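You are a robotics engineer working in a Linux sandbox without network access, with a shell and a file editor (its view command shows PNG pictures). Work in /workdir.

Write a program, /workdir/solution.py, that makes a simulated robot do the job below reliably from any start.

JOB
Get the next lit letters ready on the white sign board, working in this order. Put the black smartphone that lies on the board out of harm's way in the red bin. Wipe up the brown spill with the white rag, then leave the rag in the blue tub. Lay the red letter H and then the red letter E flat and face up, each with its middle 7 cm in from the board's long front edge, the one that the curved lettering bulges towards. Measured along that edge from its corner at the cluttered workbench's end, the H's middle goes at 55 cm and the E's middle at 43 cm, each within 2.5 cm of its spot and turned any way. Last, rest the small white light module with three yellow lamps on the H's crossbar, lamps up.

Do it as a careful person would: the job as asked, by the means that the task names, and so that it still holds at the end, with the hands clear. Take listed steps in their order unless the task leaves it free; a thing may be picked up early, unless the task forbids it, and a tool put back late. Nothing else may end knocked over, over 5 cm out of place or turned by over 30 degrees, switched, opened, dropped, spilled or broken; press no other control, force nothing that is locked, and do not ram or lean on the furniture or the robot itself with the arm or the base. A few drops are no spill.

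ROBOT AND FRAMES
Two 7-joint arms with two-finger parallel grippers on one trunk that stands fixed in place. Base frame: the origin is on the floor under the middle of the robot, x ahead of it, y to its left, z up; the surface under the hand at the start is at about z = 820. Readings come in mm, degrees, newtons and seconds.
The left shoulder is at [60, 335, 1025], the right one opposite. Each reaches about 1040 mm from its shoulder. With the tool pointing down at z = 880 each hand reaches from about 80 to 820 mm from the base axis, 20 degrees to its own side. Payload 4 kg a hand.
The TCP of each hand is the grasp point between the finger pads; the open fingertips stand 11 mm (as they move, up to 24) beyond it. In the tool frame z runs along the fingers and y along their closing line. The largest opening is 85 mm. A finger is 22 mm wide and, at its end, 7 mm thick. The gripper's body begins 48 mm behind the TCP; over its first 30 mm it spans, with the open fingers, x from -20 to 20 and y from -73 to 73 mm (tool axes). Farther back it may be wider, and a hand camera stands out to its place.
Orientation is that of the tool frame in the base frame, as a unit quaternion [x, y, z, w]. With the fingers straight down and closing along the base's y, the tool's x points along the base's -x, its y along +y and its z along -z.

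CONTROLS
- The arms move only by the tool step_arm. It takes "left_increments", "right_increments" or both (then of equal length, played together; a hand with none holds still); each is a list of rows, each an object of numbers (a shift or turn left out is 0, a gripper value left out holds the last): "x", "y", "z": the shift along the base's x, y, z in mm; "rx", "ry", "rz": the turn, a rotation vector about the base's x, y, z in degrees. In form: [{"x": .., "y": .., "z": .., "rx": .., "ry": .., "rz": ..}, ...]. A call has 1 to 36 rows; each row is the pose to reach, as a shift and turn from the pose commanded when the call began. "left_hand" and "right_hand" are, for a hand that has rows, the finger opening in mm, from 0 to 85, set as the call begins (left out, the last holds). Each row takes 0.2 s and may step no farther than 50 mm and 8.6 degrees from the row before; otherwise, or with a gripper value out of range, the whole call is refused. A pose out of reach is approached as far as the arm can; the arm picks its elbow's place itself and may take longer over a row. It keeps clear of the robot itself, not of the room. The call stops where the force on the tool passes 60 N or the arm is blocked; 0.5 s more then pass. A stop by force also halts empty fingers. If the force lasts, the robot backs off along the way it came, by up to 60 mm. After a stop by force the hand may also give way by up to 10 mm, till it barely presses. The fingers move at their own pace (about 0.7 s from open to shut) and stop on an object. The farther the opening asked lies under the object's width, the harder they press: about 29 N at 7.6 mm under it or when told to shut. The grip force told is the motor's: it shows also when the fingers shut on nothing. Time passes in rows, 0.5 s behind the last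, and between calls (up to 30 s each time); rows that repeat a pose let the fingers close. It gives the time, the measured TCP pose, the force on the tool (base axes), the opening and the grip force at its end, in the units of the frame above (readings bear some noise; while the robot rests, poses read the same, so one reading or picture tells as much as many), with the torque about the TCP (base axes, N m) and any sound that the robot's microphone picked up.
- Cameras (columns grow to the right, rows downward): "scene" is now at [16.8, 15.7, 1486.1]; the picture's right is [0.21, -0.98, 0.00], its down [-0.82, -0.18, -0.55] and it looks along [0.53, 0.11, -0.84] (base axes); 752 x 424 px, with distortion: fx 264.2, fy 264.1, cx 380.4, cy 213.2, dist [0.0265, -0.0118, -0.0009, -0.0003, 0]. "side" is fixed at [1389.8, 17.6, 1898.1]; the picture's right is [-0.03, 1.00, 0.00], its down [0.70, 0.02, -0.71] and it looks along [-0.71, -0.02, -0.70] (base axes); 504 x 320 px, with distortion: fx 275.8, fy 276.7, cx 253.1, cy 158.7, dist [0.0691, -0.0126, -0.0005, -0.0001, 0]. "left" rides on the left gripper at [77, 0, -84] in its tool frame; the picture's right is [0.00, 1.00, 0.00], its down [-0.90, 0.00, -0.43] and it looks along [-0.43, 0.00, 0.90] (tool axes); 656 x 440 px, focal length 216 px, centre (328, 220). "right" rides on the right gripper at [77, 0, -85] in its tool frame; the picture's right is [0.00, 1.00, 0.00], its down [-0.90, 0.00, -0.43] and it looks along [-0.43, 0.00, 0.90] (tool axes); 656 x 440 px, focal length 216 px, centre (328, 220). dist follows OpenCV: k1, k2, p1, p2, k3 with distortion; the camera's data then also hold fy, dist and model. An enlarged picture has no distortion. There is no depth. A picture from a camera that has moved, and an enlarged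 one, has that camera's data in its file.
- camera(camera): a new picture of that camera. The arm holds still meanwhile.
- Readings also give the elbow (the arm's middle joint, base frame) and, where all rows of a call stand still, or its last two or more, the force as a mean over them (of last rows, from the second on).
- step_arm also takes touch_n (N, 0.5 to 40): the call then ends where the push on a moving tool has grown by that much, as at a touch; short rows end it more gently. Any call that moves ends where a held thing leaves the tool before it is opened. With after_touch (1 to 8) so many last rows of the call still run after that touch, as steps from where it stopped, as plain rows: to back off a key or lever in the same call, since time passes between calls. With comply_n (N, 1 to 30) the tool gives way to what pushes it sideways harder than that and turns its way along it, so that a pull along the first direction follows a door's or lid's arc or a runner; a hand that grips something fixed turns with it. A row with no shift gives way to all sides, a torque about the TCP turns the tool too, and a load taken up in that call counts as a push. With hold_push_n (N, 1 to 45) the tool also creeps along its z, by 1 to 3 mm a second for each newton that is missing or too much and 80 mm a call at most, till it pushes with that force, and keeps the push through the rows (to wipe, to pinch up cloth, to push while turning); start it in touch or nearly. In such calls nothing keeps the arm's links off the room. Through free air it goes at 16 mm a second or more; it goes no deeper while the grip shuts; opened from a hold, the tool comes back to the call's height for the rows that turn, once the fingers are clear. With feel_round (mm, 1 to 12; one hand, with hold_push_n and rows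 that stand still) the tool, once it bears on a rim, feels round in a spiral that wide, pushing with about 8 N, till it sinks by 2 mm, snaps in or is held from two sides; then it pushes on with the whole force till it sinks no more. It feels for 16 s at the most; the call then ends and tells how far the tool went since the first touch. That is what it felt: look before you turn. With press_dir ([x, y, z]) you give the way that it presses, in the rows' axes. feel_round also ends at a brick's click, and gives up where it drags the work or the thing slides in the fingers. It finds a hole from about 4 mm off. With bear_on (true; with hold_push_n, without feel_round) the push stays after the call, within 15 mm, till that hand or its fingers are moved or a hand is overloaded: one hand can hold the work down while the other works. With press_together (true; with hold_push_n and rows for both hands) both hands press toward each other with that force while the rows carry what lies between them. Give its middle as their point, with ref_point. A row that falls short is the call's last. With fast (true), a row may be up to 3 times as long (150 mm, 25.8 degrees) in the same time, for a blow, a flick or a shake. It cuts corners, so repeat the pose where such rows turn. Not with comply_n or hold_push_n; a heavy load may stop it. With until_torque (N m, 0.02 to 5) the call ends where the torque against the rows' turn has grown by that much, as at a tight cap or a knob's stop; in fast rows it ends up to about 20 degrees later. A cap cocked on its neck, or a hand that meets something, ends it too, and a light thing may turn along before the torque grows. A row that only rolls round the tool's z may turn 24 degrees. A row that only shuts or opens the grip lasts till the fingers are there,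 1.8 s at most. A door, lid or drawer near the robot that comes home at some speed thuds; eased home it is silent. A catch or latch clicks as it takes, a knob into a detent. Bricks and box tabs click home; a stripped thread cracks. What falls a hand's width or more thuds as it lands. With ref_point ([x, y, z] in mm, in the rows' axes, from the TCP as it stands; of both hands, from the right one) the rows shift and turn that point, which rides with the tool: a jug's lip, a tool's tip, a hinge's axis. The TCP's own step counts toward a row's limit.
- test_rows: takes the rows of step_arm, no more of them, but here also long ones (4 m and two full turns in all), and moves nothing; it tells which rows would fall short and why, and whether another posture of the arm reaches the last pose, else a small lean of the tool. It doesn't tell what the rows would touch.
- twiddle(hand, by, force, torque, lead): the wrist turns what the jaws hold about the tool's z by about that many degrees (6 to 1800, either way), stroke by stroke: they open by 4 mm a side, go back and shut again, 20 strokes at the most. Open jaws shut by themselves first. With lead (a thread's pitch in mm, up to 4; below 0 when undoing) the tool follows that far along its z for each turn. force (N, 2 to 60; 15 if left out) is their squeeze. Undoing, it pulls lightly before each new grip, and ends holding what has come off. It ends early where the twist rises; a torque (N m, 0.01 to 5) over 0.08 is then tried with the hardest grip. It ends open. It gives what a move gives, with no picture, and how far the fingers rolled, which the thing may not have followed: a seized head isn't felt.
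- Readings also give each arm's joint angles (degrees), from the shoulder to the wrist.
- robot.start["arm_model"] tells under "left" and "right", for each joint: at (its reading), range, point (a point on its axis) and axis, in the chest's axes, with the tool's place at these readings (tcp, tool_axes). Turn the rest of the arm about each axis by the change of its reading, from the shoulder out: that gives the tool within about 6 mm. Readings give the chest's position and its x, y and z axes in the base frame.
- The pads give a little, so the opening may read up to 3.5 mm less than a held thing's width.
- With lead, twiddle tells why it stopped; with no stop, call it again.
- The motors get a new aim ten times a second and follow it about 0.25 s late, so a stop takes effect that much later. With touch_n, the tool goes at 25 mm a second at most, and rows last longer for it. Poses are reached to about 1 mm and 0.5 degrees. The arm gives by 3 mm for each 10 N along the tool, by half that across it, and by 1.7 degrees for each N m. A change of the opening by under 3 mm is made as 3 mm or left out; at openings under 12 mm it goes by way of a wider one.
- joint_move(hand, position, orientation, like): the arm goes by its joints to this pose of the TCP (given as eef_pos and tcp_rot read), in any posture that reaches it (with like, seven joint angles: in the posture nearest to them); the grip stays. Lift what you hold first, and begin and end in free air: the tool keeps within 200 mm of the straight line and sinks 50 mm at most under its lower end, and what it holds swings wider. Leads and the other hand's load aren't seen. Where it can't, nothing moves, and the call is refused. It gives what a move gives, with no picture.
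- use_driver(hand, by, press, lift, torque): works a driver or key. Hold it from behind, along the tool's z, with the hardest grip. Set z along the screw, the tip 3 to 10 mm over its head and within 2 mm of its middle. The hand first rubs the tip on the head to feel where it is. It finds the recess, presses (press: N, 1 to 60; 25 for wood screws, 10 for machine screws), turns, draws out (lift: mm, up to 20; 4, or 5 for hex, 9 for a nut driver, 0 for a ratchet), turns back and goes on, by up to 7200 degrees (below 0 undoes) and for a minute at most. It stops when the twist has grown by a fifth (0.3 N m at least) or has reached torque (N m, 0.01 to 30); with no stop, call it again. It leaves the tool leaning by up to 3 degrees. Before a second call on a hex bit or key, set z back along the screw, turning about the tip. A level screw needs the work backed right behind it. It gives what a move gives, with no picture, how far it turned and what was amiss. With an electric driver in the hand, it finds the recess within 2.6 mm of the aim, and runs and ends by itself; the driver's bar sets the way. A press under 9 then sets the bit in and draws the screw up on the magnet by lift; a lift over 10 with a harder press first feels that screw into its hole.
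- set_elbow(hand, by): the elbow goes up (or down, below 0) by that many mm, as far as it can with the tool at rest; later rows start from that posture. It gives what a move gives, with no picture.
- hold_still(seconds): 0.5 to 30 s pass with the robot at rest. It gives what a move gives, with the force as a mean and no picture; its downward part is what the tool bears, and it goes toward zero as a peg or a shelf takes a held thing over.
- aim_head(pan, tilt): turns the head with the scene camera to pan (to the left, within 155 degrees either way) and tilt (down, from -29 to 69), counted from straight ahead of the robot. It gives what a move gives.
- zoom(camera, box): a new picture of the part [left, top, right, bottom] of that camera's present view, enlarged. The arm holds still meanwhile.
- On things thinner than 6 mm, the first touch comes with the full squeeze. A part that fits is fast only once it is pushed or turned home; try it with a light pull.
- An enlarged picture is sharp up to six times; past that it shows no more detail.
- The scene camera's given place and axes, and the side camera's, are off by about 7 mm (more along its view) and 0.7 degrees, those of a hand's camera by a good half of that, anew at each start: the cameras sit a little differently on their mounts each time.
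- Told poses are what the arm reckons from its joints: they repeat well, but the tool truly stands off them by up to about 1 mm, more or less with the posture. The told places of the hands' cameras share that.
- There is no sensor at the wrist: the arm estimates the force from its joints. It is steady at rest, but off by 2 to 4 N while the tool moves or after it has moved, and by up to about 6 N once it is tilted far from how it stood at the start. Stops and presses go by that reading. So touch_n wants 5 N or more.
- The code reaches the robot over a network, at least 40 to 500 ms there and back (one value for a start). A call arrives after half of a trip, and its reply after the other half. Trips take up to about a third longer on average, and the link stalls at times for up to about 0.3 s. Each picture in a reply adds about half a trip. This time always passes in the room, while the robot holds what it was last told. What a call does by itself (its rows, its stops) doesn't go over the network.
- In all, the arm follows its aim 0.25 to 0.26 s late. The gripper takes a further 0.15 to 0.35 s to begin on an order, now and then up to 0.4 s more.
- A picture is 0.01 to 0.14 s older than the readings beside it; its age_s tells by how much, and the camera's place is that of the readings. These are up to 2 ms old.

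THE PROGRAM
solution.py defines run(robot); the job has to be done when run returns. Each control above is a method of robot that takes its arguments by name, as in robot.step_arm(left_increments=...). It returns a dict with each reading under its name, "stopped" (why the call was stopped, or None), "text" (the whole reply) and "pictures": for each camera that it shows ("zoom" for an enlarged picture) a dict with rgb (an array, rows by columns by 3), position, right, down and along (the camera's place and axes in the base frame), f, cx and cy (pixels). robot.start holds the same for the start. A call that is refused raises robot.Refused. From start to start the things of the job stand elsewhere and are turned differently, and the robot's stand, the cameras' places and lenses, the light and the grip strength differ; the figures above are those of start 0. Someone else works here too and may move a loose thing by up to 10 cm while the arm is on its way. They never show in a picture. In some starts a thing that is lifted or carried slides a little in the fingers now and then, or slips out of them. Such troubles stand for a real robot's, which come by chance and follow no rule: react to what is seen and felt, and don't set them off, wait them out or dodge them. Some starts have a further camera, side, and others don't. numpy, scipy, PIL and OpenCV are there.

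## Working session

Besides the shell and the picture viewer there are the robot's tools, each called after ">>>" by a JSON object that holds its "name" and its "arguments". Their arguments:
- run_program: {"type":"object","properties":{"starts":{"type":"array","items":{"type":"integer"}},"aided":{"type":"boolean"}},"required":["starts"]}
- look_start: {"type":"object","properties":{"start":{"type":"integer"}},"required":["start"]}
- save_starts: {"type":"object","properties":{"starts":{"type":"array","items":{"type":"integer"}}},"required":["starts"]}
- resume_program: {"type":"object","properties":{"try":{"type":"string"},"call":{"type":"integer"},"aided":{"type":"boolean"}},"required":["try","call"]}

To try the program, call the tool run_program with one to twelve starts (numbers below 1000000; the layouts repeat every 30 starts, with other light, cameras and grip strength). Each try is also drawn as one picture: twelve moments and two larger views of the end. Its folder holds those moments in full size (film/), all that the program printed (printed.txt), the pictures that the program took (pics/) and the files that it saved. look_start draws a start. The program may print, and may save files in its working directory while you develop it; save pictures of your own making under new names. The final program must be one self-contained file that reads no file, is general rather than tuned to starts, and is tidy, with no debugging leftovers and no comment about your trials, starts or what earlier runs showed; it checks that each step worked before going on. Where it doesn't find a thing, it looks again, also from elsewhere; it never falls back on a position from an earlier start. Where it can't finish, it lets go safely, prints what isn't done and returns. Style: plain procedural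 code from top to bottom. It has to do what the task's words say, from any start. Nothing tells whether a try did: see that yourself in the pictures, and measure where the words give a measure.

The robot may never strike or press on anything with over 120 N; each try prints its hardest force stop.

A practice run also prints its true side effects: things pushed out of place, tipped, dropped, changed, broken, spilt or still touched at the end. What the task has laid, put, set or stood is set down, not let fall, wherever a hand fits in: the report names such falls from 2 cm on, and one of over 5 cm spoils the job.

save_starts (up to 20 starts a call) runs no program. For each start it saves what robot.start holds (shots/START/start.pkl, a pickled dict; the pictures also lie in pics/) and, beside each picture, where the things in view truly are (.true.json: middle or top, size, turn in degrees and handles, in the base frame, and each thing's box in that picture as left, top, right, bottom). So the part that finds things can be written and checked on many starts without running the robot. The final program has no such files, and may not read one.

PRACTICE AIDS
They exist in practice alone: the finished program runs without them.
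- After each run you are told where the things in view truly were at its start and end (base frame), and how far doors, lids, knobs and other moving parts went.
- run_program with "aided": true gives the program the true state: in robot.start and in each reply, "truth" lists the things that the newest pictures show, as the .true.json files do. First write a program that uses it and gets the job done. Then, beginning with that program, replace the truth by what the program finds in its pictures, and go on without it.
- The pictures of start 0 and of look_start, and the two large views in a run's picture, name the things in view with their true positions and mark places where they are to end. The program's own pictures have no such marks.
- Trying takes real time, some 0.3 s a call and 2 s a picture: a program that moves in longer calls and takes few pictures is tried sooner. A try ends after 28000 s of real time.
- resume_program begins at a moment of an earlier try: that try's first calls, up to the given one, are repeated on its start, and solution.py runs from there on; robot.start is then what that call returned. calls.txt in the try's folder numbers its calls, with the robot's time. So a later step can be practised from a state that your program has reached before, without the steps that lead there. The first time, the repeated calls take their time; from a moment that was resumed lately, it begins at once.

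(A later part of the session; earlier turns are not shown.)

>>> {"name": "run_program", "arguments": {"starts": [502,503,504,505,507,508], "aided": true}}

```text
start 502: the program ran to its end; ended at 337 s after 174 calls; force stops 0; side effects: parts bin was pushed out of place; picture: runs/032_start502/film.png
truly, at the start (base frame, mm): black smartphone middle [714.0, 441.0, 825.0], turned 108.0 degrees; parts bin middle [902.0, 791.0, 883.0], turned 140.0 degrees; white rag middle [555.0, 248.0, 827.0], its own corners [[487.0, 243.0, 822.0], [508.0, 218.0, 821.0], [590.0, 191.0, 821.0], [558.0, 189.0, 827.0]], 52% lying open; blue plastic tub middle [702.0, 256.0, 843.0], turned 82.0 degrees; red letter h middle [310.0, 711.0, 825.0], turned -90.0 degrees; sign board top [640.0, 300.0, 820.0], turned -90.0 degrees; red letter e middle [272.0, 473.0, 825.0], turned -90.0 degrees; light module middle [461.0, 394.0, 822.0], turned -27.0 degrees; curled blue liner scrap middle [405.0, -19.0, 834.0], its own corners [[438.0, -92.0, 837.0], [435.0, 11.0, 829.0], [439.0, 13.0, 827.0], [438.0, -87.0, 837.0]], 66% lying open; self-adhesive light strip middle [534.0, 10.0, 829.0], its own corners [[502.0, 5.0, 821.0], [881.0, 145.0, 823.0], [881.0, 145.0, 829.0], [501.0, 0.0, 821.0]], 98% lying open; blue backing liner middle [535.0, 10.0, 829.0], its own corners [[462.0, 21.0, 826.0], [880.0, 146.0, 823.0], [880.0, 146.0, 829.0], [461.0, 17.0, 822.0]], 99% lying open
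truly, at the end (base frame, mm): black smartphone middle [438.0, 492.0, 834.0], turned 90.0 degrees; parts bin middle [703.0, 684.0, 883.0], turned 140.0 degrees; white rag middle [555.0, 248.0, 827.0], its own corners [[487.0, 243.0, 822.0], [508.0, 218.0, 821.0], [590.0, 191.0, 821.0], [558.0, 189.0, 827.0]], 52% lying open; blue plastic tub middle [702.0, 256.0, 843.0], turned 82.0 degrees; red letter h middle [310.0, 711.0, 825.0], turned -90.0 degrees; sign board top [640.0, 300.0, 820.0], turned -90.0 degrees; red letter e middle [372.0, 485.0, 827.0], turned -97.0 degrees; light module middle [461.0, 394.0, 822.0], turned -27.0 degrees; black smartphone side button middle [414.0, 530.0, 838.0], slid to -0.0 (shut 0.0, open 1.0)
truly, parts that move: black smartphone side button slides from 0 (shut) to 1 (open) mm: -0 at the start, -0 to -0 on the way, -0 at the end
phone mode 2
Trouble: the phone is no longer in the fingers.
Trouble: the phone has been moved.
Trouble: the phone has been moved.
Trouble: the phone has been moved.
Trouble: the phone has been moved.
Trouble: the phone has been moved.
Trouble: the phone has been moved.
Trouble: the phone has been moved.
Trouble: the phone has been moved.
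Trouble: the phone has been moved.
Not done: put the phone in the bin; put the bin back; wipe up the spill; leave the rag in the tub; lay the H; lay the E; rest the module on the H.

start 503: the program ran to its end; ended at 366 s after 221 calls; force stops 0; side effects: none; picture: runs/032_start503/film.png
truly, at the start (base frame, mm): black smartphone middle [623.0, 398.0, 825.0], turned 89.0 degrees; parts bin middle [769.0, 659.0, 883.0], turned -46.0 degrees; white rag middle [505.0, 148.0, 827.0], its own corners [[437.0, 143.0, 822.0], [458.0, 118.0, 821.0], [540.0, 91.0, 821.0], [508.0, 89.0, 827.0]], 52% lying open; blue plastic tub middle [698.0, 209.0, 843.0], turned -156.0 degrees; red letter h middle [283.0, 577.0, 825.0], turned -90.0 degrees; sign board top [590.0, 200.0, 820.0], turned -90.0 degrees; red letter e middle [265.0, 454.0, 825.0], turned -90.0 degrees; light module middle [368.0, 471.0, 823.0], turned 40.0 degrees; curled blue liner scrap middle [355.0, -119.0, 834.0], its own corners [[388.0, -192.0, 837.0], [385.0, -89.0, 829.0], [389.0, -87.0, 827.0], [388.0, -187.0, 837.0]], 66% lying open; self-adhesive light strip middle [484.0, -90.0, 829.0], its own corners [[452.0, -95.0, 821.0], [831.0, 45.0, 823.0], [831.0, 45.0, 829.0], [451.0, -100.0, 821.0]], 98% lying open; blue backing liner middle [485.0, -90.0, 829.0], its own corners [[412.0, -79.0, 826.0], [830.0, 46.0, 823.0], [830.0, 46.0, 829.0], [411.0, -83.0, 822.0]], 99% lying open
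truly, at the end (base frame, mm): black smartphone middle [755.0, 644.0, 829.0], turned 134.0 degrees; parts bin middle [771.0, 660.0, 883.0], turned -46.0 degrees; white rag middle [505.0, 148.0, 827.0], its own corners [[437.0, 143.0, 822.0], [458.0, 118.0, 821.0], [540.0, 91.0, 821.0], [508.0, 89.0, 827.0]], 52% lying open; blue plastic tub middle [698.0, 209.0, 843.0], turned -156.0 degrees; red letter h middle [247.0, 139.0, 825.0], turned -140.0 degrees; sign board top [590.0, 200.0, 820.0], turned -90.0 degrees; red letter e middle [246.0, 19.0, 825.0], turned 110.0 degrees; light module middle [246.0, 139.0, 832.0], turned 40.0 degrees; curled blue liner scrap middle [355.0, -119.0, 834.0], its own corners [[388.0, -192.0, 837.0], [385.0, -89.0, 829.0], [389.0, -87.0, 827.0], [388.0, -187.0, 837.0]], 66% lying open; self-adhesive light strip middle [484.0, -90.0, 829.0], its own corners [[452.0, -95.0, 821.0], [831.0, 45.0, 823.0], [831.0, 45.0, 829.0], [451.0, -100.0, 821.0]], 98% lying open; blue backing liner middle [485.0, -90.0, 829.0], its own corners [[412.0, -79.0, 826.0], [830.0, 46.0, 823.0], [830.0, 46.0, 829.0], [411.0, -83.0, 822.0]], 99% lying open
truly, parts that move: black smartphone side button slides from 0 (shut) to 1 (open) mm: -0 at the start, -0 to -0 on the way, -0 at the end
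phone mode 1
Trouble: the phone is no longer in the fingers.
module mode 1
Trouble: the module is no longer in the fingers.
The job is done.

start 504: the program ran to its end; ended at 658 s after 447 calls; force stops 0; side effects: none; picture: runs/032_start504/film.png
truly, at the start (base frame, mm): black smartphone middle [623.0, 483.0, 825.0], turned -86.0 degrees; parts bin middle [498.0, 727.0, 884.0], turned 90.0 degrees; white rag middle [505.0, 248.0, 827.0], its own corners [[437.0, 243.0, 822.0], [458.0, 218.0, 821.0], [540.0, 191.0, 821.0], [508.0, 189.0, 827.0]], 52% lying open; blue plastic tub middle [670.0, 240.0, 843.0], turned -90.0 degrees; red letter h middle [259.0, 541.0, 825.0], turned -90.0 degrees; sign board top [590.0, 300.0, 820.0], turned -90.0 degrees; red letter e middle [229.0, 383.0, 825.0], turned -90.0 degrees; light module middle [385.0, 309.0, 822.0], turned -82.0 degrees; curled blue liner scrap middle [355.0, -19.0, 834.0], its own corners [[388.0, -92.0, 837.0], [385.0, 11.0, 829.0], [389.0, 13.0, 827.0], [388.0, -87.0, 837.0]], 66% lying open; blue backing liner middle [485.0, 10.0, 829.0], its own corners [[412.0, 21.0, 826.0], [830.0, 146.0, 823.0], [830.0, 146.0, 829.0], [411.0, 17.0, 822.0]], 99% lying open; self-adhesive light strip middle [484.0, 10.0, 829.0], its own corners [[452.0, 5.0, 821.0], [831.0, 145.0, 823.0], [831.0, 145.0, 829.0], [451.0, 0.0, 821.0]], 98% lying open
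truly, at the end (base frame, mm): black smartphone middle [506.0, 726.0, 830.0], turned -90.0 degrees; parts bin middle [499.0, 726.0, 884.0], turned 90.0 degrees; white rag middle [505.0, 248.0, 827.0], its own corners [[437.0, 243.0, 822.0], [458.0, 218.0, 821.0], [540.0, 191.0, 821.0], [508.0, 189.0, 827.0]], 52% lying open; blue plastic tub middle [670.0, 240.0, 843.0], turned -90.0 degrees; red letter h middle [370.0, 304.0, 825.0], turned -91.0 degrees; sign board top [590.0, 300.0, 820.0], turned -90.0 degrees; red letter e middle [248.0, 116.0, 825.0], turned -140.0 degrees; light module middle [355.0, 303.0, 832.0], turned 92.0 degrees; curled blue liner scrap middle [355.0, -19.0, 834.0], its own corners [[388.0, -92.0, 837.0], [385.0, 11.0, 829.0], [389.0, 13.0, 827.0], [388.0, -87.0, 837.0]], 66% lying open; self-adhesive light strip middle [484.0, 10.0, 829.0], its own corners [[452.0, 5.0, 821.0], [831.0, 145.0, 823.0], [831.0, 145.0, 829.0], [451.0, 0.0, 821.0]], 98% lying open; blue backing liner middle [485.0, 10.0, 829.0], its own corners [[412.0, 21.0, 826.0], [830.0, 146.0, 823.0], [830.0, 146.0, 829.0], [411.0, 17.0, 822.0]], 99% lying open
truly, parts that move: black smartphone side button slides from 0 (shut) to 1 (open) mm: -0 at the start, -0 to -0 on the way, -0 at the end
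phone mode 1
Trouble: the phone is no longer in the fingers.
module mode 1
Trouble: the module is no longer in the fingers.
Trouble: the hand finds no way to the module.
Not done: rest the module on the H.

start 505: the program ran to its end; ended at 325 s after 183 calls; force stops 0; side effects: none; picture: runs/032_start505/film.png
truly, at the start (base frame, mm): black smartphone middle [685.0, 390.0, 825.0], turned 88.0 degrees; parts bin middle [777.0, 665.0, 882.0], turned 86.0 degrees; white rag middle [505.0, 248.0, 827.0], its own corners [[437.0, 243.0, 822.0], [458.0, 218.0, 821.0], [540.0, 191.0, 821.0], [508.0, 189.0, 827.0]], 52% lying open; blue plastic tub middle [670.0, 240.0, 843.0], turned -90.0 degrees; red letter h middle [282.0, 744.0, 825.0], turned -90.0 degrees; sign board top [590.0, 300.0, 820.0], turned -90.0 degrees; red letter e middle [261.0, 512.0, 825.0], turned -90.0 degrees; light module middle [295.0, 579.0, 822.0], turned 114.0 degrees; curled blue liner scrap middle [355.0, -19.0, 834.0], its own corners [[388.0, -92.0, 837.0], [385.0, 11.0, 829.0], [389.0, 13.0, 827.0], [388.0, -87.0, 837.0]], 66% lying open; blue backing liner middle [485.0, 10.0, 829.0], its own corners [[412.0, 21.0, 826.0], [830.0, 146.0, 823.0], [830.0, 146.0, 829.0], [411.0, 17.0, 822.0]], 99% lying open; self-adhesive light strip middle [484.0, 10.0, 829.0], its own corners [[452.0, 5.0, 821.0], [831.0, 145.0, 823.0], [831.0, 145.0, 829.0], [451.0, 1.0, 821.0]], 98% lying open
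truly, at the end (base frame, mm): black smartphone middle [782.0, 668.0, 829.0], turned 85.0 degrees; parts bin middle [778.0, 666.0, 883.0], turned 85.0 degrees; white rag middle [505.0, 248.0, 827.0], its own corners [[437.0, 243.0, 822.0], [458.0, 218.0, 821.0], [540.0, 191.0, 821.0], [508.0, 189.0, 827.0]], 52% lying open; blue plastic tub middle [670.0, 240.0, 843.0], turned -90.0 degrees; red letter h middle [248.0, 240.0, 826.0], turned -119.0 degrees; sign board top [590.0, 300.0, 820.0], turned -90.0 degrees; red letter e middle [249.0, 119.0, 825.0], turned -140.0 degrees; light module middle [249.0, 239.0, 833.0], turned 60.0 degrees; curled blue liner scrap middle [355.0, -19.0, 834.0], its own corners [[388.0, -92.0, 837.0], [385.0, 11.0, 829.0], [389.0, 13.0, 827.0], [388.0, -87.0, 837.0]], 66% lying open; self-adhesive light strip middle [484.0, 10.0, 829.0], its own corners [[452.0, 5.0, 821.0], [831.0, 145.0, 823.0], [831.0, 145.0, 829.0], [451.0, 1.0, 821.0]], 98% lying open; blue backing liner middle [485.0, 10.0, 829.0], its own corners [[412.0, 21.0, 826.0], [830.0, 146.0, 823.0], [830.0, 146.0, 829.0], [411.0, 17.0, 822.0]], 99% lying open
truly, parts that move: black smartphone side button slides from 0 (shut) to 1 (open) mm: -0 at the start, -0 to -0 on the way, -0 at the end
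phone mode 0
Trouble: the phone is no longer in the fingers.
module mode 0
Trouble: the module is no longer in the fingers.
The job is done.

start 507: the program ran to its end; ended at 648 s after 384 calls; force stops 0; side effects: none; picture: runs/032_start507/film.png
truly, at the start (base frame, mm): black smartphone middle [658.0, 430.0, 825.0], turned -146.0 degrees; parts bin middle [689.0, 723.0, 883.0], turned -163.0 degrees; white rag middle [505.0, 148.0, 827.0], its own corners [[437.0, 143.0, 822.0], [458.0, 118.0, 821.0], [540.0, 91.0, 821.0], [508.0, 89.0, 827.0]], 52% lying open; blue plastic tub middle [677.0, 200.0, 843.0], turned 134.0 degrees; red letter h middle [291.0, 579.0, 825.0], turned -90.0 degrees; sign board top [590.0, 200.0, 820.0], turned -90.0 degrees; red letter e middle [238.0, 455.0, 825.0], turned -90.0 degrees; light module middle [335.0, 256.0, 822.0], turned 47.0 degrees; curled blue liner scrap middle [355.0, -119.0, 834.0], its own corners [[388.0, -192.0, 837.0], [385.0, -89.0, 829.0], [389.0, -87.0, 827.0], [388.0, -187.0, 837.0]], 66% lying open; self-adhesive light strip middle [484.0, -90.0, 829.0], its own corners [[452.0, -95.0, 821.0], [831.0, 45.0, 823.0], [831.0, 45.0, 829.0], [451.0, -100.0, 821.0]], 98% lying open; blue backing liner middle [485.0, -90.0, 829.0], its own corners [[412.0, -79.0, 826.0], [830.0, 46.0, 823.0], [830.0, 46.0, 829.0], [411.0, -83.0, 822.0]], 99% lying open
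truly, at the end (base frame, mm): black smartphone middle [690.0, 731.0, 830.0], turned 16.0 degrees; parts bin middle [688.0, 723.0, 883.0], turned -163.0 degrees; white rag middle [505.0, 148.0, 827.0], its own corners [[437.0, 143.0, 822.0], [458.0, 118.0, 821.0], [540.0, 91.0, 821.0], [508.0, 89.0, 827.0]], 52% lying open; blue plastic tub middle [677.0, 200.0, 843.0], turned 134.0 degrees; red letter h middle [297.0, 168.0, 826.0], turned -125.0 degrees; sign board top [590.0, 200.0, 820.0], turned -90.0 degrees; red letter e middle [247.0, 19.0, 825.0], turned 110.0 degrees; light module middle [272.0, 183.0, 833.0], turned 60.0 degrees; curled blue liner scrap middle [355.0, -119.0, 834.0], its own corners [[388.0, -192.0, 837.0], [385.0, -89.0, 829.0], [389.0, -87.0, 827.0], [388.0, -187.0, 837.0]], 66% lying open; self-adhesive light strip middle [484.0, -90.0, 829.0], its own corners [[452.0, -95.0, 821.0], [831.0, 45.0, 823.0], [831.0, 45.0, 829.0], [451.0, -100.0, 821.0]], 98% lying open; blue backing liner middle [485.0, -90.0, 829.0], its own corners [[412.0, -79.0, 826.0], [830.0, 46.0, 823.0], [830.0, 46.0, 829.0], [411.0, -83.0, 822.0]], 99% lying open
truly, parts that move: black smartphone side button slides from 0 (shut) to 1 (open) mm: -0 at the start, -0 to -0 on the way, -0 at the end
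phone mode 2
Trouble: the phone is no longer in the fingers.
Trouble: the E is no longer in the fingers.
module mode 2
Trouble: the module is no longer in the fingers.
Trouble: the H is no longer in the fingers.
Trouble: the hand finds no way to the module.
Trouble: the hand finds no way to the module.
Trouble: the hand finds no way to the module.
Not done: rest the module on the H.

start 508: the program ran to its end; ended at 280 s after 182 calls; force stops 0; side effects: none; picture: runs/032_start508/film.png
truly, at the start (base frame, mm): black smartphone middle [719.0, 445.0, 825.0], turned -166.0 degrees; parts bin middle [657.0, 718.0, 883.0], turned 48.0 degrees; white rag middle [555.0, 248.0, 827.0], its own corners [[487.0, 243.0, 822.0], [508.0, 218.0, 821.0], [590.0, 191.0, 821.0], [558.0, 189.0, 827.0]], 52% lying open; blue plastic tub middle [720.0, 240.0, 843.0], turned -90.0 degrees; red letter h middle [347.0, 563.0, 825.0], turned -90.0 degrees; sign board top [640.0, 300.0, 820.0], turned -90.0 degrees; red letter e middle [311.0, 382.0, 826.0], turned -90.0 degrees; light module middle [460.0, 207.0, 822.0], turned -61.0 degrees; curled blue liner scrap middle [405.0, -19.0, 834.0], its own corners [[438.0, -92.0, 837.0], [435.0, 11.0, 829.0], [439.0, 13.0, 827.0], [438.0, -87.0, 837.0]], 66% lying open; self-adhesive light strip middle [534.0, 10.0, 829.0], its own corners [[502.0, 5.0, 821.0], [881.0, 145.0, 823.0], [881.0, 145.0, 829.0], [501.0, 0.0, 821.0]], 98% lying open; blue backing liner middle [535.0, 10.0, 829.0], its own corners [[462.0, 21.0, 826.0], [880.0, 146.0, 823.0], [880.0, 146.0, 829.0], [461.0, 17.0, 822.0]], 99% lying open
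truly, at the end (base frame, mm): black smartphone middle [663.0, 713.0, 829.0], turned -133.0 degrees; parts bin middle [658.0, 718.0, 883.0], turned 48.0 degrees; white rag middle [555.0, 248.0, 827.0], its own corners [[487.0, 243.0, 822.0], [508.0, 218.0, 821.0], [590.0, 191.0, 821.0], [558.0, 189.0, 827.0]], 52% lying open; blue plastic tub middle [720.0, 240.0, 843.0], turned -90.0 degrees; red letter h middle [297.0, 240.0, 826.0], turned -110.0 degrees; sign board top [640.0, 300.0, 820.0], turned -90.0 degrees; red letter e middle [300.0, 119.0, 825.0], turned -130.0 degrees; light module middle [299.0, 238.0, 833.0], turned -108.0 degrees; curled blue liner scrap middle [405.0, -19.0, 834.0], its own corners [[438.0, -92.0, 837.0], [435.0, 11.0, 829.0], [439.0, 13.0, 827.0], [438.0, -87.0, 837.0]], 66% lying open; self-adhesive light strip middle [534.0, 10.0, 829.0], its own corners [[502.0, 5.0, 821.0], [881.0, 145.0, 823.0], [881.0, 145.0, 829.0], [501.0, 0.0, 821.0]], 98% lying open; blue backing liner middle [535.0, 10.0, 829.0], its own corners [[462.0, 21.0, 826.0], [880.0, 146.0, 823.0], [880.0, 146.0, 829.0], [461.0, 17.0, 822.0]], 99% lying open
truly, parts that move: black smartphone side button slides from 0 (shut) to 1 (open) mm: -0 at the start, -0 to -0 on the way, -0 at the end
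phone mode 3
Trouble: the phone is no longer in the fingers.
module mode 3
Trouble: the module is no longer in the fingers.
The job is done.
```

```bash
cd /workdir/dev; wc -l parts/*.py; cat parts/a_head.py; cat parts/b_vision.py
```

```text
  222 parts/a_head.py
  345 parts/b_vision.py
  217 parts/c_arm.py
  149 parts/d_plan.py
  372 parts/e_job.py
   75 parts/motion0.py
 1380 total
"""Tidy the sign board and lay out the letters H and E and the light module, with the left arm and its camera.

Lengths are in mm and angles in degrees, in the base frame.
A place is (x, y, yaw) on the board. A pose of the tool is (x, y, z, yaw, pitch, roll): yaw is the heading of the
camera's side of the hand, and with pitch and roll 0 the fingers point straight down.
A step that goes wrong raises RuntimeError; the hand is then freed and the step is tried anew.
"""
from collections import namedtuple
from functools import cache, partial

import cv2
import numpy as np
from scipy.optimize import least_squares
from scipy.spatial import cKDTree
from scipy.spatial.transform import Rotation

BOARD_Z = 820.0
BOARD_SIZE = (1400.0, 950.0)
SPOTS = {"H": (550.0, 70.0), "E": (430.0, 70.0)}

SHOULDER = np.array([60.0, 335.0, 1025.0])
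WRIST_TO_TCP = 309.5
WRIST_REACH = (250.0, 729.0)
CLEARANCE = 15.0
ELBOW_ROOM = 65.0
RIGHT_HAND_ASIDE = (400, -560, 1200)
SURVEY = [(330, 720, 1090, 90, 10, 0), (430, 540, 1090, 75, 5, 0), (540, 520, 1180, 20, 35, 0),
          (520, 350, 1120, 0, 10, 0), (330, 320, 1000, 0, 0, 0), (380, 300, 1060, -90, 0, 0),
          (330, -60, 1150, -100, 30, 0)]

# Each thing is a set of upright blocks: middle x, y, half length, half width, corner radius, bottom, top.
# Its x axis runs along its long side. "marks" are the blocks that bear its colour, if not all do; "foot" scales the
# outline at the board; "turns" is the period of the outline; "least" is the merit from which it counts as seen;
# "hover" gives the heights from which it is looked at as the hand comes down on it.
SHAPES = {
    "phone": dict(colour="black", turns=180, foot=1.0, least=0.65, leeway=8, hover=(130, 30),
                  blocks=[(0, 0, 77, 37, 11, 1, 9)], marks=[(0, 0, 74.5, 35.5, 11, 1, 9)]),
    "tub": dict(colour="blue", turns=10, foot=0.8, least=0.5, leeway=12, blocks=[(0, 0, 69, 69, 69, 0, 47)]),
    "bin": dict(colour="red", turns=360, spin=45, foot=0.955, least=0.6, leeway=9, hover=(50,), blocks=[
        (0, 0, 115, 74, 3, 0, 4), (113, 0, 2, 74, 0, 0, 68), (-113, 0, 2, 74, 0, 0, 125), (-105, 0, 6, 70, 0, 100, 110),
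        (0, 72, 115, 2, 0, 0, 125), (0, -72, 115, 2, 0, 0, 125), (113, 69, 2, 5, 0, 0, 125),
        (113, -69, 2, 5, 0, 0, 125)]),
    "H": dict(colour="red", turns=180, foot=1.0, least=0.62, leeway=4, hover=(85, 25), blocks=[
        (0, 25, 50, 10, 0, 0, 10), (0, -25, 50, 10, 0, 0, 10), (0, 0, 10, 35, 0, 0, 10)]),
    "E": dict(colour="red", turns=360, foot=1.0, least=0.72, leeway=4, hover=(85, 25), blocks=[
        (0, 22, 50, 10.5, 0, 0, 10), (40, 0, 10, 32.5, 0, 0, 10), (-40, 0, 10, 32.5, 0, 0, 10),
        (0, 4.5, 10, 28, 0, 0, 10)]),
    "module": dict(colour="yellow", turns=180, foot=1.0, least=0.27, leeway=4, hover=(70, 25), blocks=[(0, 0, 22, 7.5, 0, 0, 5)],
                   marks=[(x, 0, 4, 4, 4, 5, 6) for x in (-13, 0, 13)]),
    "rag": dict(colour="cloth", turns=10, foot=1.0, least=0.27, leeway=15, hover=(125, 50), blocks=[(0, 0, 50, 50, 50, 0, 25)],
                marks=[(0, 0, 52, 52, 52, 5, 12)]),
}

# Where the fingertips take a thing, in its own axes: the tool's yaw and pitch there, the width between the fingers,
# how far they open beforehand, and how much less sure this hold is than the best one.
Grip = namedtuple("Grip", "x y z yaw width opening drawback pitch", defaults=(0, 0))
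GRIPS = {
    "phone": [Grip(-3, 0, 0, 0, 74, 85)],
    "bin": [Grip(x, y, 103, 0, 4, 30, abs(x) / 40) for x in (-70, -35, 0, 35, 70) for y in (-72, 72)],
    "H": [Grip(0, 0, 0, 0, 70, 85), Grip(0, 0, 0, 90, 20, 44, 3)]
    + [Grip(x, y, 0, 0, 20, 36, 6) for x in (-28, 28) for y in (-25, 25)],
    "E": [Grip(0, 4.5, 0, 0, 56, 76), Grip(0, -8, 0, 90, 20, 33, 3), Grip(40, -10, 0, 90, 20, 33, 6),
          Grip(-40, -10, 0, 90, 20, 33, 6)],
    "module": [Grip(0, 0, 0, 0, 15, 36), Grip(0, 0, 0, 90, 44, 62, 4)]
    + [Grip(x, 0, 0, 0, 15, 26, 5 + abs(x) / 4) for x in (-13, 0, 13)],
    "rag": [Grip(0, 0, 0, yaw, 7, 60) for yaw in range(0, 180, 30)],
}

world = {}


# ---------------------------------------------------------------- geometry

def unit(angle):
    return np.array([np.cos(np.radians(angle)), np.sin(np.radians(angle))])


def heading(vector):
    return np.degrees(np.arctan2(vector[1], vector[0]))


def wrap(angle, period=360):
    return (angle + period / 2) % period - period / 2


def turned(xy, angle):
    c, s = unit(angle)
    return np.asarray(xy, float) @ np.array([[c, s], [-s, c]])


def apart(a, b):
    return np.hypot(a[0] - b[0], a[1] - b[1])


def ramp(value, low, high):
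    return np.clip((value - low) / (high - low), 0, 1)


def height_of(name):
    return max(block[6] for block in SHAPES[name]["blocks"])


def hull_points(name, block):
    """Points round the bottom and the top of one block of a thing, in the thing's own axes."""
    x, y, half_x, half_y, radius, bottom, top = block
    angles = np.radians(np.arange(7.5, 360, 15) if radius > 3 else np.arange(45, 360, 90))
    out = np.stack([np.cos(angles), np.sin(angles)], 1)
    ring = (x, y) + np.sign(out) * (half_x - radius, half_y - radius) + radius * out
    scales = np.interp([bottom, top], [0, height_of(name)], [SHAPES[name]["foot"], 1])
    return np.vstack([np.c_[ring * s, np.full(len(ring), BOARD_Z + z)] for s, z in zip(scales, (bottom, top))])


def placed(points, place):
    return np.c_[turned(points[:, :2], place[2]) + place[:2], points[:, 2:]]


def top_points(name, place):
    """Points all over the upper faces of a thing that stands at that place."""
    points = []
    for x, y, half_x, half_y, radius, _, top in SHAPES[name]["blocks"]:
        lines = [np.linspace(-half, half, int(half / 3) + 2) for half in (half_x, half_y)]
        face = np.stack(np.meshgrid(*lines), -1).reshape(-1, 2)
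        beyond = np.maximum(np.abs(face) - (half_x - radius, half_y - radius), 0)
        face = face[np.linalg.norm(beyond, axis=1) <= radius + 1]
        points.append(np.c_[face + (x, y), np.full(len(face), BOARD_Z + top)])
    return placed(np.vstack(points), place)


def room_from(points, others):
    """How far each point lies from the nearest of the others, as seen from above."""
    return cKDTree(others[:, :2]).query(np.asarray(points)[..., :2])[0]


def distance_to(name, points):
    """How near a thing comes to any of these points."""
    return room_from(points, top_points(name, world["at"][name])).min()


def bearing(xy):
    return heading(xy[:2] - SHOULDER[:2])


def attitude(pose):
    return Rotation.from_euler("ZYX", [pose[3], -pose[4], 180 + pose[5]], degrees=True)


def pose_of(position, rotation):
    yaw, pitch, roll = rotation.as_euler("ZYX", degrees=True)
    return np.array([*position, yaw, -pitch, wrap(roll - 180)])


def raised(pose, by):
    return pose + (0, 0, by, 0, 0, 0)


def leaning(pose, pivot=0.0):
    """The pose, tilted about a point that far behind the TCP by just as much as the arm needs, and that angle."""
    angles = np.array(sorted(np.arange(-20, 50, 0.5), key=abs))
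    tilts = Rotation.from_rotvec(np.outer(angles, [*unit(bearing(pose) - 90), 0]), degrees=True)
    fingers = attitude(pose).apply([0, 0, 1])
    positions = pose[:3] + pivot * (tilts.apply(fingers) - fingers)
    stretch = np.linalg.norm(positions - WRIST_TO_TCP * tilts.apply(fingers) - SHOULDER, axis=1)
    for i in np.nonzero((stretch > WRIST_REACH[0]) & (stretch < WRIST_REACH[1]))[0]:
        return pose_of(positions[i], tilts[i] * attitude(pose)), abs(angles[i])
    return pose, np.inf


# ---------------------------------------------------------------- the hand

def tool_pose():
    return pose_of(world["now"]["left_eef_pos"], Rotation.from_quat(world["now"]["left_tcp_rot"]))


def tip(opening):
    """How far the fingertips stand beyond the TCP."""
    return np.interp(opening, (0, 15, 30, 50, 60, 74, 85), (24, 24.4, 23.8, 21.2, 19, 15.2, 11))


def grip_pose(place, grip, level=0.0):
    """The pose at which the fingers hold a thing that lies at that place, that high above the board."""
    z = BOARD_Z + level + grip.z + 11 * abs(unit(grip.pitch)[1])
    pose = np.array([*(place[:2] + turned((grip.x, grip.y), place[2])), z, place[2] + grip.yaw, grip.pitch, 0])
    pose[:3] -= attitude(pose).apply([0, 0, tip(grip.width)])
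    return pose


def hand_boxes(opening):
    """Boxes (low and high corner, in the tool's axes) round the fingers, their links, knuckles, camera and wrist."""
    half, end, wide = opening / 2, tip(opening), 63 + opening / 8.5
    return np.array([[(-11, half, -40), (11, half + 7, end)], [(-11, -half - 7, -40), (11, -half, end)],
                     [(-14, half, -40), (14, half + 26, end - 34)], [(-14, -half - 26, -40), (14, -half, end - 34)],
                     [(-20, -wide, -90), (20, wide, -35)], [(35, -22, -150), (106, 22, -75)],
                     [(-65, -45, -310), (45, 45, -100)]])


def load_box(name, grip):
    """A box in the tool's axes round a thing that is held with that grip."""
    if name == "rag":
        return np.array([[(-50, -50, 10), (50, 50, 65)]])
    pose = grip_pose(np.zeros(3), grip)
    points = np.vstack([hull_points(name, block) for block in SHAPES[name]["blocks"]])
    points = attitude(pose).inv().apply(points - pose[:3])
    return np.array([[points.min(0), points.max(0)]])


def present_boxes():
    hand = hand_boxes(world["now"]["left_opening"])
    return np.vstack([load_box(*world["held"]), hand]) if world["held"] else hand


def obstacles(*but):
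    """Points on the tops of the clutter and of all things but the named ones."""
    return np.vstack([world["clutter"]] + [top_points(name, at) for name, at in world["at"].items() if name not in but])


def gap(pose, boxes, points):
    """The least distance between boxes that ride on the tool and the points."""
    points = points[np.abs(points[:, :2] - pose[:2]).max(1) < 200]
    local = attitude(pose).inv().apply(points - pose[:3]) if len(points) else points
    outside = np.maximum(boxes[:, :1] - local, local - boxes[:, 1:])
    return np.linalg.norm(np.maximum(outside, 0), axis=2).min(initial=50)

# ---------------------------------------------------------------- pictures

def unhidden(picture, pose, boxes):
    """The part of a hand camera picture that the boxes, which ride on the tool, do not hide."""
    valid = np.ones(picture["rgb"].shape[:2], np.uint8)
    for box in boxes:
        corners = attitude(pose).apply(np.stack(np.meshgrid(*box.T), -1).reshape(-1, 3)) + pose[:3]
        cv2.fillConvexPoly(valid, cv2.convexHull(project(picture, corners).astype(np.int32)), 0)
    valid[320:] = 0
    return cv2.erode(valid, np.ones((15, 15))).astype(np.float32)


def prepare(picture, valid):
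    """Split a hand camera picture into soft colour maps, judged against the white of the board."""
    rgb = picture["rgb"].astype(np.float32)
    clear = rgb[valid > 0]
    lightness = clear.min(1)
    white = np.median(clear[lightness > 0.6 * np.percentile(lightness, 90)], axis=0)
    r, g, b = np.moveaxis(cv2.GaussianBlur(rgb, (0, 0), 0.8) / white.astype(np.float32) + 0.04, 2, 0)
    redness, warmth = np.log(r / g), np.log((r + g) / (2 * b))
    brown = ramp(np.log(g / b), 0.2, 0.35) * ramp(redness, 0.08, 0.16)
    red = ramp(redness, 0.2, 0.45) * (1 - brown)
    blue = ramp(cv2.GaussianBlur(warmth, (0, 0), 1.5), -0.05, -0.12) * ramp(g, 0.7, 0.5)
    solid = np.maximum(ramp(g, 0.55, 0.35), red)
    tint = cv2.GaussianBlur(np.clip(warmth, -0.06, 0.12) * (1 - solid) * valid, (0, 0), 1.5)
    coarse = cv2.resize((128 + 1000 * tint[:250]).astype(np.uint8), None, fx=0.1, fy=0.1, interpolation=cv2.INTER_AREA)
    backdrop = cv2.medianBlur(cv2.copyMakeBorder(coarse, 15, 34, 15, 15, cv2.BORDER_REFLECT), 31)[15:-15, 15:-15]
    tint -= (cv2.resize(backdrop.astype(np.float32), tint.shape[::-1]) - 127.5) / 1000
    return dict(
        picture, valid=valid, solid=solid, red=red, brown=brown, blue=blue, warmth=warmth, light=g, tint=tint,
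        black=cv2.morphologyEx(solid, cv2.MORPH_CLOSE, np.ones((5, 5))),
        yellow=ramp(warmth, 0.1, 0.3) * ramp(redness, 0.2, 0.1) * (1 - solid),
        cloth=ramp(tint, 0.01, 0.03) * (1 - solid))


def camera_of(picture, mount=None):
    """Place and axes (right, down, along as columns) of the camera, with the error of its mount taken out."""
    mount = world["mount"] if mount is None else mount
    axes = np.array([picture["right"], picture["down"], picture["along"]], float).T
    return picture["position"] + axes @ mount[:3], axes @ Rotation.from_rotvec(mount[3:], degrees=True).as_matrix()


def project(picture, points):
    position, axes = camera_of(picture)
    seen = (points - position) @ axes
    pixels = picture["f"] * seen[..., :2] / np.maximum(seen[..., 2:], 1e-3) + (picture["cx"], picture["cy"]) - 0.5
    return np.clip(pixels, -1e4, 1e4)


def on_board(picture, pixels, mount=None):
    position, axes = camera_of(picture, mount)
    rays = np.c_[(pixels + 0.5 - (picture["cx"], picture["cy"])) / picture["f"], np.ones(len(pixels))] @ axes.T
    return (position + rays * (BOARD_Z - position[2]) / rays[:, 2:])[:, :2]


def grid_over(low, high, step):
    """Points of a map of the board whose columns run along x and whose rows run along y."""
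    return np.stack(np.meshgrid(np.arange(low[0], high[0], step), np.arange(low[1], high[1], step)), -1)


def top_view(picture, layers, grid, height=0.0):
    """The named colour maps as seen from straight above, on the level of that height; 0 where nothing is seen."""
    points = np.dstack([grid, np.full(grid.shape[:2], BOARD_Z + height)])
    pixels = project(picture, points).astype(np.float32)
    return [cv2.remap(picture[layer] * picture["valid"], pixels, None, cv2.INTER_LINEAR) for layer in layers]


def fused_view(pictures, layer, grid, height=0.0):
    """The mean of a colour map over several pictures, in which the nearer ones count more, and where it is known."""
    total, weights = 0, 0
    for picture in pictures:
        colour, valid = top_view(picture, (layer, "valid"), grid, height)
        position = camera_of(picture)[0]
        weight = (((grid - position[:2]) ** 2).sum(2) / 1e5 + (position[2] - BOARD_Z) ** 2 / 1e5) ** -2
        total, weights = total + weight * colour, weights + weight * valid
    return (total / np.maximum(weights, 1e-9)).astype(np.float32), weights > 0


def match_lettering(first, second, step, reach):
    """Pairs of grid indices at which two top views show the same bit of lettering."""
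    (image_a, mask_a), (image_b, mask_b) = first, second
    corners = cv2.goodFeaturesToTrack(image_a, 60, 0.05, 14, mask=mask_a & mask_b, blockSize=15)
    half, search = 16, int(reach / step)
    wide = half + search
    pairs = []
    for u, v in [] if corners is None else corners[:, 0].astype(int):
        if min(u, v) < wide or v + wide >= image_a.shape[0] or u + wide >= image_a.shape[1]:
            continue
        score = cv2.matchTemplate(image_b[v - wide:v + wide + 1, u - wide:u + wide + 1],
                                  image_a[v - half:v + half + 1, u - half:u + half + 1], cv2.TM_CCOEFF_NORMED)
        _, best, _, (c, r) = cv2.minMaxLoc(score)
        if best > 0.7 and 0 < min(c, r) and max(c, r) < 2 * search:
            before, after = np.array([score[r, c - 1], score[r - 1, c]]), np.array([score[r, c + 1], score[r + 1, c]])
            fine = 0.5 * (before - after) / (before + after - 2 * best - 1e-9)
            pairs.append([(u, v), np.array([u + c, v + r]) - search + fine])
    return np.array(pairs, float).reshape(-1, 2, 2)


def calibrate(pictures):
    """Find how the camera truly sits on the hand: the lettering must lie at the same place in all pictures."""
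    step, low = 1.25, np.array([100.0, -300.0])
    grid = grid_over(low, (1000, 1000), step)
    world["mount"] = np.zeros(6)
    for reach in (20, 5):
        views = []
        for picture in pictures:
            paper = cv2.morphologyEx(1 - picture["solid"], cv2.MORPH_CLOSE, np.ones((5, 5))) > 0.5
            flat = cv2.erode((paper & (np.abs(cv2.blur(picture["warmth"], (7, 7))) < 0.05)).astype(np.float32), None)
            ink, usable = top_view(dict(picture, flat=flat), ("light", "flat"), grid)
            position = camera_of(picture)[0]
            usable = (usable > 0.9) & (np.linalg.norm(grid - position[:2], axis=2) < 1.2 * (position[2] - BOARD_Z))
            ink = (ink / (cv2.GaussianBlur(ink, (0, 0), 4) + 0.01) - 1) * usable
            views.append((cv2.GaussianBlur(ink, (0, 0), 1.2), cv2.erode(usable.astype(np.uint8), np.ones((25, 25)))))
        matches = []
        for i, first in enumerate(pictures):
            for j, second in enumerate(pictures[:i]):
                pairs = low + step * match_lettering(views[i], views[j], step, reach)
                level = np.full(len(pairs), BOARD_Z)
                matches.append((first, project(first, np.c_[pairs[:, 0], level]),
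                                second, project(second, np.c_[pairs[:, 1], level])))

        def misfit(mount):
            gaps = [(on_board(a, at_a, mount) - on_board(b, at_b, mount)).ravel() for a, at_a, b, at_b in matches]
            return np.concatenate(gaps + [mount / (10, 10, 16, 1.2, 1.2, 1.2)])

        result = least_squares(misfit, world["mount"], loss="soft_l1" if reach > 5 else "cauchy", f_scale=0.5)
        world["mount"] = result.x
        world["dbg"] = (views, matches, result)  #DEV
    return len(result.fun) > 60 and np.median(np.abs(result.fun)) < 1.0


def straight_line(points):
    """A point and the direction of the line on which most of the points lie, and how many these are."""
    count = len(points)
    best = np.zeros(count, bool)
    for i in range(0, count - count // 4, 3):
        across = turned(points[i + count // 4] - points[i], 90)
        near = np.abs((points - points[i]) @ across) < 2.5 * np.linalg.norm(across)
        best = near if near.sum() > best.sum() else best
    if best.sum() < 2:
        return np.zeros(2), np.zeros(2), 0
    middle = points[best].mean(0)
    return middle, np.linalg.svd(points[best] - middle, full_matrices=False)[2][0], best.sum()


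def find_board(pictures):
    """The corner of the board at the workbench's end and the heading of its front edge from there, or None."""
    grid = grid_over((20, -650), (500, 700), 1.5)
    light, known = fused_view(pictures, "light", grid)
    white = cv2.morphologyEx((light > 0.6).astype(np.uint8), cv2.MORPH_OPEN, np.ones((9, 9)))
    _, labels, stats, _ = cv2.connectedComponentsWithStats(white)
    if len(stats) < 2:
        return None
    board = labels == 1 + np.argmax(stats[1:, cv2.CC_STAT_AREA])
    rows, columns = np.nonzero(board.any(1))[0], board.argmax(1)
    rows = rows[known[rows, np.maximum(columns[rows] - 5, 0)]]
    front, along, on_front = straight_line(grid[rows, columns[rows]])
    columns, rows = np.nonzero(board.any(0))[0], board.argmax(0)
    columns = columns[known[np.maximum(rows[columns] - 5, 0), columns]]
    along = along * np.sign(along[1])
    side = grid[rows[columns], columns]
    depth = (side - front) @ turned(along, -90)
    end, inward, on_end = straight_line(side[(depth > 8) & (depth < 150)])
    if on_front < 200 or on_end < 40 or abs(inward @ along) > 0.5:
        return None
    run = np.linalg.solve(np.c_[along, inward], end - front)[0]
    return np.array([*(front + run * along), heading(along)])


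def board_point(along, inward):
    corner = world["board"]
    return corner[:2] + turned((along, -inward), corner[2])


def spot_points():
    return np.array([board_point(*spot) for spot in SPOTS.values()])


def within_board(xy, margin=0.0):
    corner = world["board"]
    along, outward = np.moveaxis(turned(xy - corner[:2], -corner[2]), -1, 0)
    return (along > margin) & (along < BOARD_SIZE[0]) & (-outward > margin) & (-outward < BOARD_SIZE[1] - margin)


# ---------------------------------------------------------------- finding things

@cache
def looks_of(name):
    return [hull_points(name, block) for block in SHAPES[name].get("marks", SHAPES[name]["blocks"])]


def size_of(name):
    return np.abs(np.vstack(looks_of(name))[:, :2]).max()


def draw(outlines, low, step, shape):
    image = np.zeros(shape, np.uint8)
    for outline in outlines:
        corners = cv2.convexHull(np.round((outline - low) / step * 16).astype(np.int32))
        cv2.fillConvexPoly(image, corners, 255, cv2.LINE_AA, 4)
    return image.astype(np.float32) / 255


def shadows(parts, place, eye):
    """The outlines on the board's level that a thing's parts hide from the eye."""
    points = [placed(part, place) - eye for part in parts]
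    return [eye[:2] + p[:, :2] * (BOARD_Z - eye[2]) / np.minimum(p[:, 2:], -20) for p in points]


def ring_round(image, width):
    """A band round a drawn shape, with a thin gap that allows for blur."""
    distance = cv2.distanceTransform((image < 0.5).astype(np.uint8), cv2.DIST_L2, 3)
    return ((distance > 0.3 * width) & (distance <= 1.3 * width)).astype(np.float32)


def rough_places(name, pictures, low, high):
    """The few places in that region at which the thing's outline best fits its colour."""
    parts, size = looks_of(name), size_of(name)
    step = max(size / 15, 1.5)
    grid = grid_over(low, high, step)
    colour, _ = fused_view(pictures, SHAPES[name]["colour"], grid, parts[0][-1, 2] - BOARD_Z)
    half = int(1.6 * size / step)
    best, best_yaw = np.full(colour.shape, -1.0), np.zeros(colour.shape)
    for yaw in range(0, SHAPES[name]["turns"], 10):
        inside = draw([turned(part[:, :2], yaw) for part in parts], -half * step, step, (2 * half + 1,) * 2)
        ring = ring_round(inside, 2.5)
        score = cv2.filter2D(colour, -1, inside / inside.sum() - ring / ring.sum(), borderType=cv2.BORDER_CONSTANT)
        best_yaw[score > best] = yaw
        best = np.maximum(best, score)
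    best[~within_board(grid, -10)] = -1
    places = []
    while len(places) < 3 and best.max() > 0.15:
        peak = np.unravel_index(best.argmax(), best.shape)
        places.append(np.array([*grid[peak], best_yaw[peak]]))
        best[np.linalg.norm(grid - grid[peak], axis=2) < size] = -1
    return places


def views_of(name, pictures, place, least_seen):
    """Top views round a thing from the three pictures that show it best."""
    parts, size = looks_of(name), size_of(name)
    views = []
    for picture in pictures:
        eye = camera_of(picture)[0]
        outlines = shadows(parts, place, eye)
        low, high = np.vstack(outlines).min(0) - 0.7 * size, np.vstack(outlines).max(0) + 0.7 * size
        step = (high - low).max() / 200
        layers = (SHAPES[name]["colour"], "solid", "valid")
        colour, solid, valid = top_view(picture, layers, grid_over(low, high, step))
        inside = draw(outlines, low, step, valid.shape)
        seen = (inside * valid).sum() / inside.sum()
        if seen > least_seen:
            bare = valid - np.maximum(solid, colour)
            views.append(dict(weight=seen ** 4 / np.linalg.norm(eye - [*place[:2], BOARD_Z]) ** 2, eye=eye, low=low,
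                              step=step, colour=colour, valid=valid,
                              gain=cv2.GaussianBlur(colour - bare, (0, 0), 1.5) / inside.sum()))
    return sorted(views, key=lambda view: -view["weight"])[:3]


def outline_in(view, name, place):
    return draw(shadows(looks_of(name), place, view["eye"]), view["low"], view["step"], view["valid"].shape)


def merit_at(name, views, place):
    """How much more of its colour there is within a thing's outline at that place than round it."""
    merits = []
    for view in views:
        inside = outline_in(view, name, place)
        areas = (inside, ring_round(inside, size_of(name) / 7 / view["step"]))
        shares = [(area * view["colour"]).sum() / max((area * view["valid"]).sum(), 1) for area in areas]
        merits.append(shares[0] - shares[1])
    return np.average(merits, weights=[view["weight"] for view in views]) if views else 0.0


def fit_place(name, views, guess, spins=(0,)):
    """Shift and turn a thing, from the guess on, till its outline covers its colour in the views."""
    size = size_of(name)
    moves = np.vstack([np.eye(3), -np.eye(3)]) * (1, 1, 60 / size * (SHAPES[name]["turns"] > 10))
    moves = moves[moves.any(1)]
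    ends = []
    for spin in spins:
        place, stride = guess + (0, 0, spin), size / 12
        while stride > 0.15:
            trials = [place, *(place + stride * moves)]
            covers = [sum(view["weight"] * (outline_in(view, name, at) * view["gain"]).sum() for view in views)
                      for at in trials]
            place = trials[np.argmax(covers)]
            stride /= 1 if np.argmax(covers) else 2
        ends.append((max(covers), place))
    return max(ends, key=lambda end: end[0])[1]


def find(name, pictures, near=None, within=150.0):
    """The place of a thing in these pictures (anywhere on the board, or near a point), or None."""
    low, high = np.array([50, -300]), np.array([1150, 1150])
    if near is not None:
        low, high = np.maximum(near[:2] - within, low), np.minimum(near[:2] + within, high)
    spins = range(0, SHAPES[name]["turns"], SHAPES[name].get("spin", 180))
    best, most = None, SHAPES[name]["least"]
    world["merits"] = []  #DEV
    for place in rough_places(name, pictures, low, high):
        for _ in range(2):
            views = views_of(name, pictures, place, 0.5)
            place = fit_place(name, views, place, spins)
        merit = merit_at(name, views, place)
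        world["merits"] = sorted(world["merits"] + [round(float(merit), 2)])[::-1]  #DEV
        if merit > most:
            best, most = place, merit
    return best


def header_ahead(picture, place):
    """Whether the phone's top end, which has the coloured header on its screen, lies ahead along its x axis."""
    band = grid_over((54, -25), (68, 25), 2.0)
    ends = [top_view(picture, ("red", "valid"), turned(band, place[2] + turn) + place[:2], 9) for turn in (0, 180)]
    ahead, behind = [red.sum() / valid.sum() if valid.mean() > 0.3 else 0.3 for red, valid in ends]
    return ahead >= behind


def find_spill(pictures):
    """Points all over the largest brown patch on the board, or None."""
    grid = grid_over((100, -300), (1000, 1000), 2.0)
    brown = (fused_view(pictures, "brown", grid)[0] > 0.5) & within_board(grid, 10)
    brown = cv2.morphologyEx(brown.astype(np.uint8), cv2.MORPH_OPEN, np.ones((3, 3)))
    _, labels, stats, _ = cv2.connectedComponentsWithStats(brown)
    if len(stats) < 2 or stats[1:, cv2.CC_STAT_AREA].max() < 50:
        return None
    return grid[labels == 1 + np.argmax(stats[1:, cv2.CC_STAT_AREA])]


def find_clutter(pictures):
    """Points over whatever else lies on the board: there no picture shows its plain white."""
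    grid = grid_over((100, -300), (1150, 1150), 4.0)
    plain, known = np.zeros(grid.shape[:2], bool), np.zeros(grid.shape[:2], bool)
    for picture in pictures:
        bare = (np.abs(cv2.GaussianBlur(picture["warmth"], (0, 0), 1.5)) < 0.06) & (picture["solid"] < 0.5)
        bare, red, valid = top_view(dict(picture, bare=bare.astype(np.float32)), ("bare", "red", "valid"), grid)
        eye = camera_of(picture)[0]
        near = (valid > 0.99) & (red < 0.2) & (np.linalg.norm(grid - eye[:2], axis=2) < 1.6 * (eye[2] - BOARD_Z))
        plain, known = plain | near & (bare > 0.5), known | near
    covered = cv2.morphologyEx((known & ~plain).astype(np.uint8), cv2.MORPH_OPEN, np.ones((3, 3)))
    points = grid[(covered > 0) & within_board(grid, 10)]
    things = np.vstack([world["spill"]] + [top_points(name, at)[:, :2] for name, at in world["at"].items()])
    points = points[room_from(points, things) > 15]
    return np.c_[points, np.full(len(points), BOARD_Z + 15)]
```

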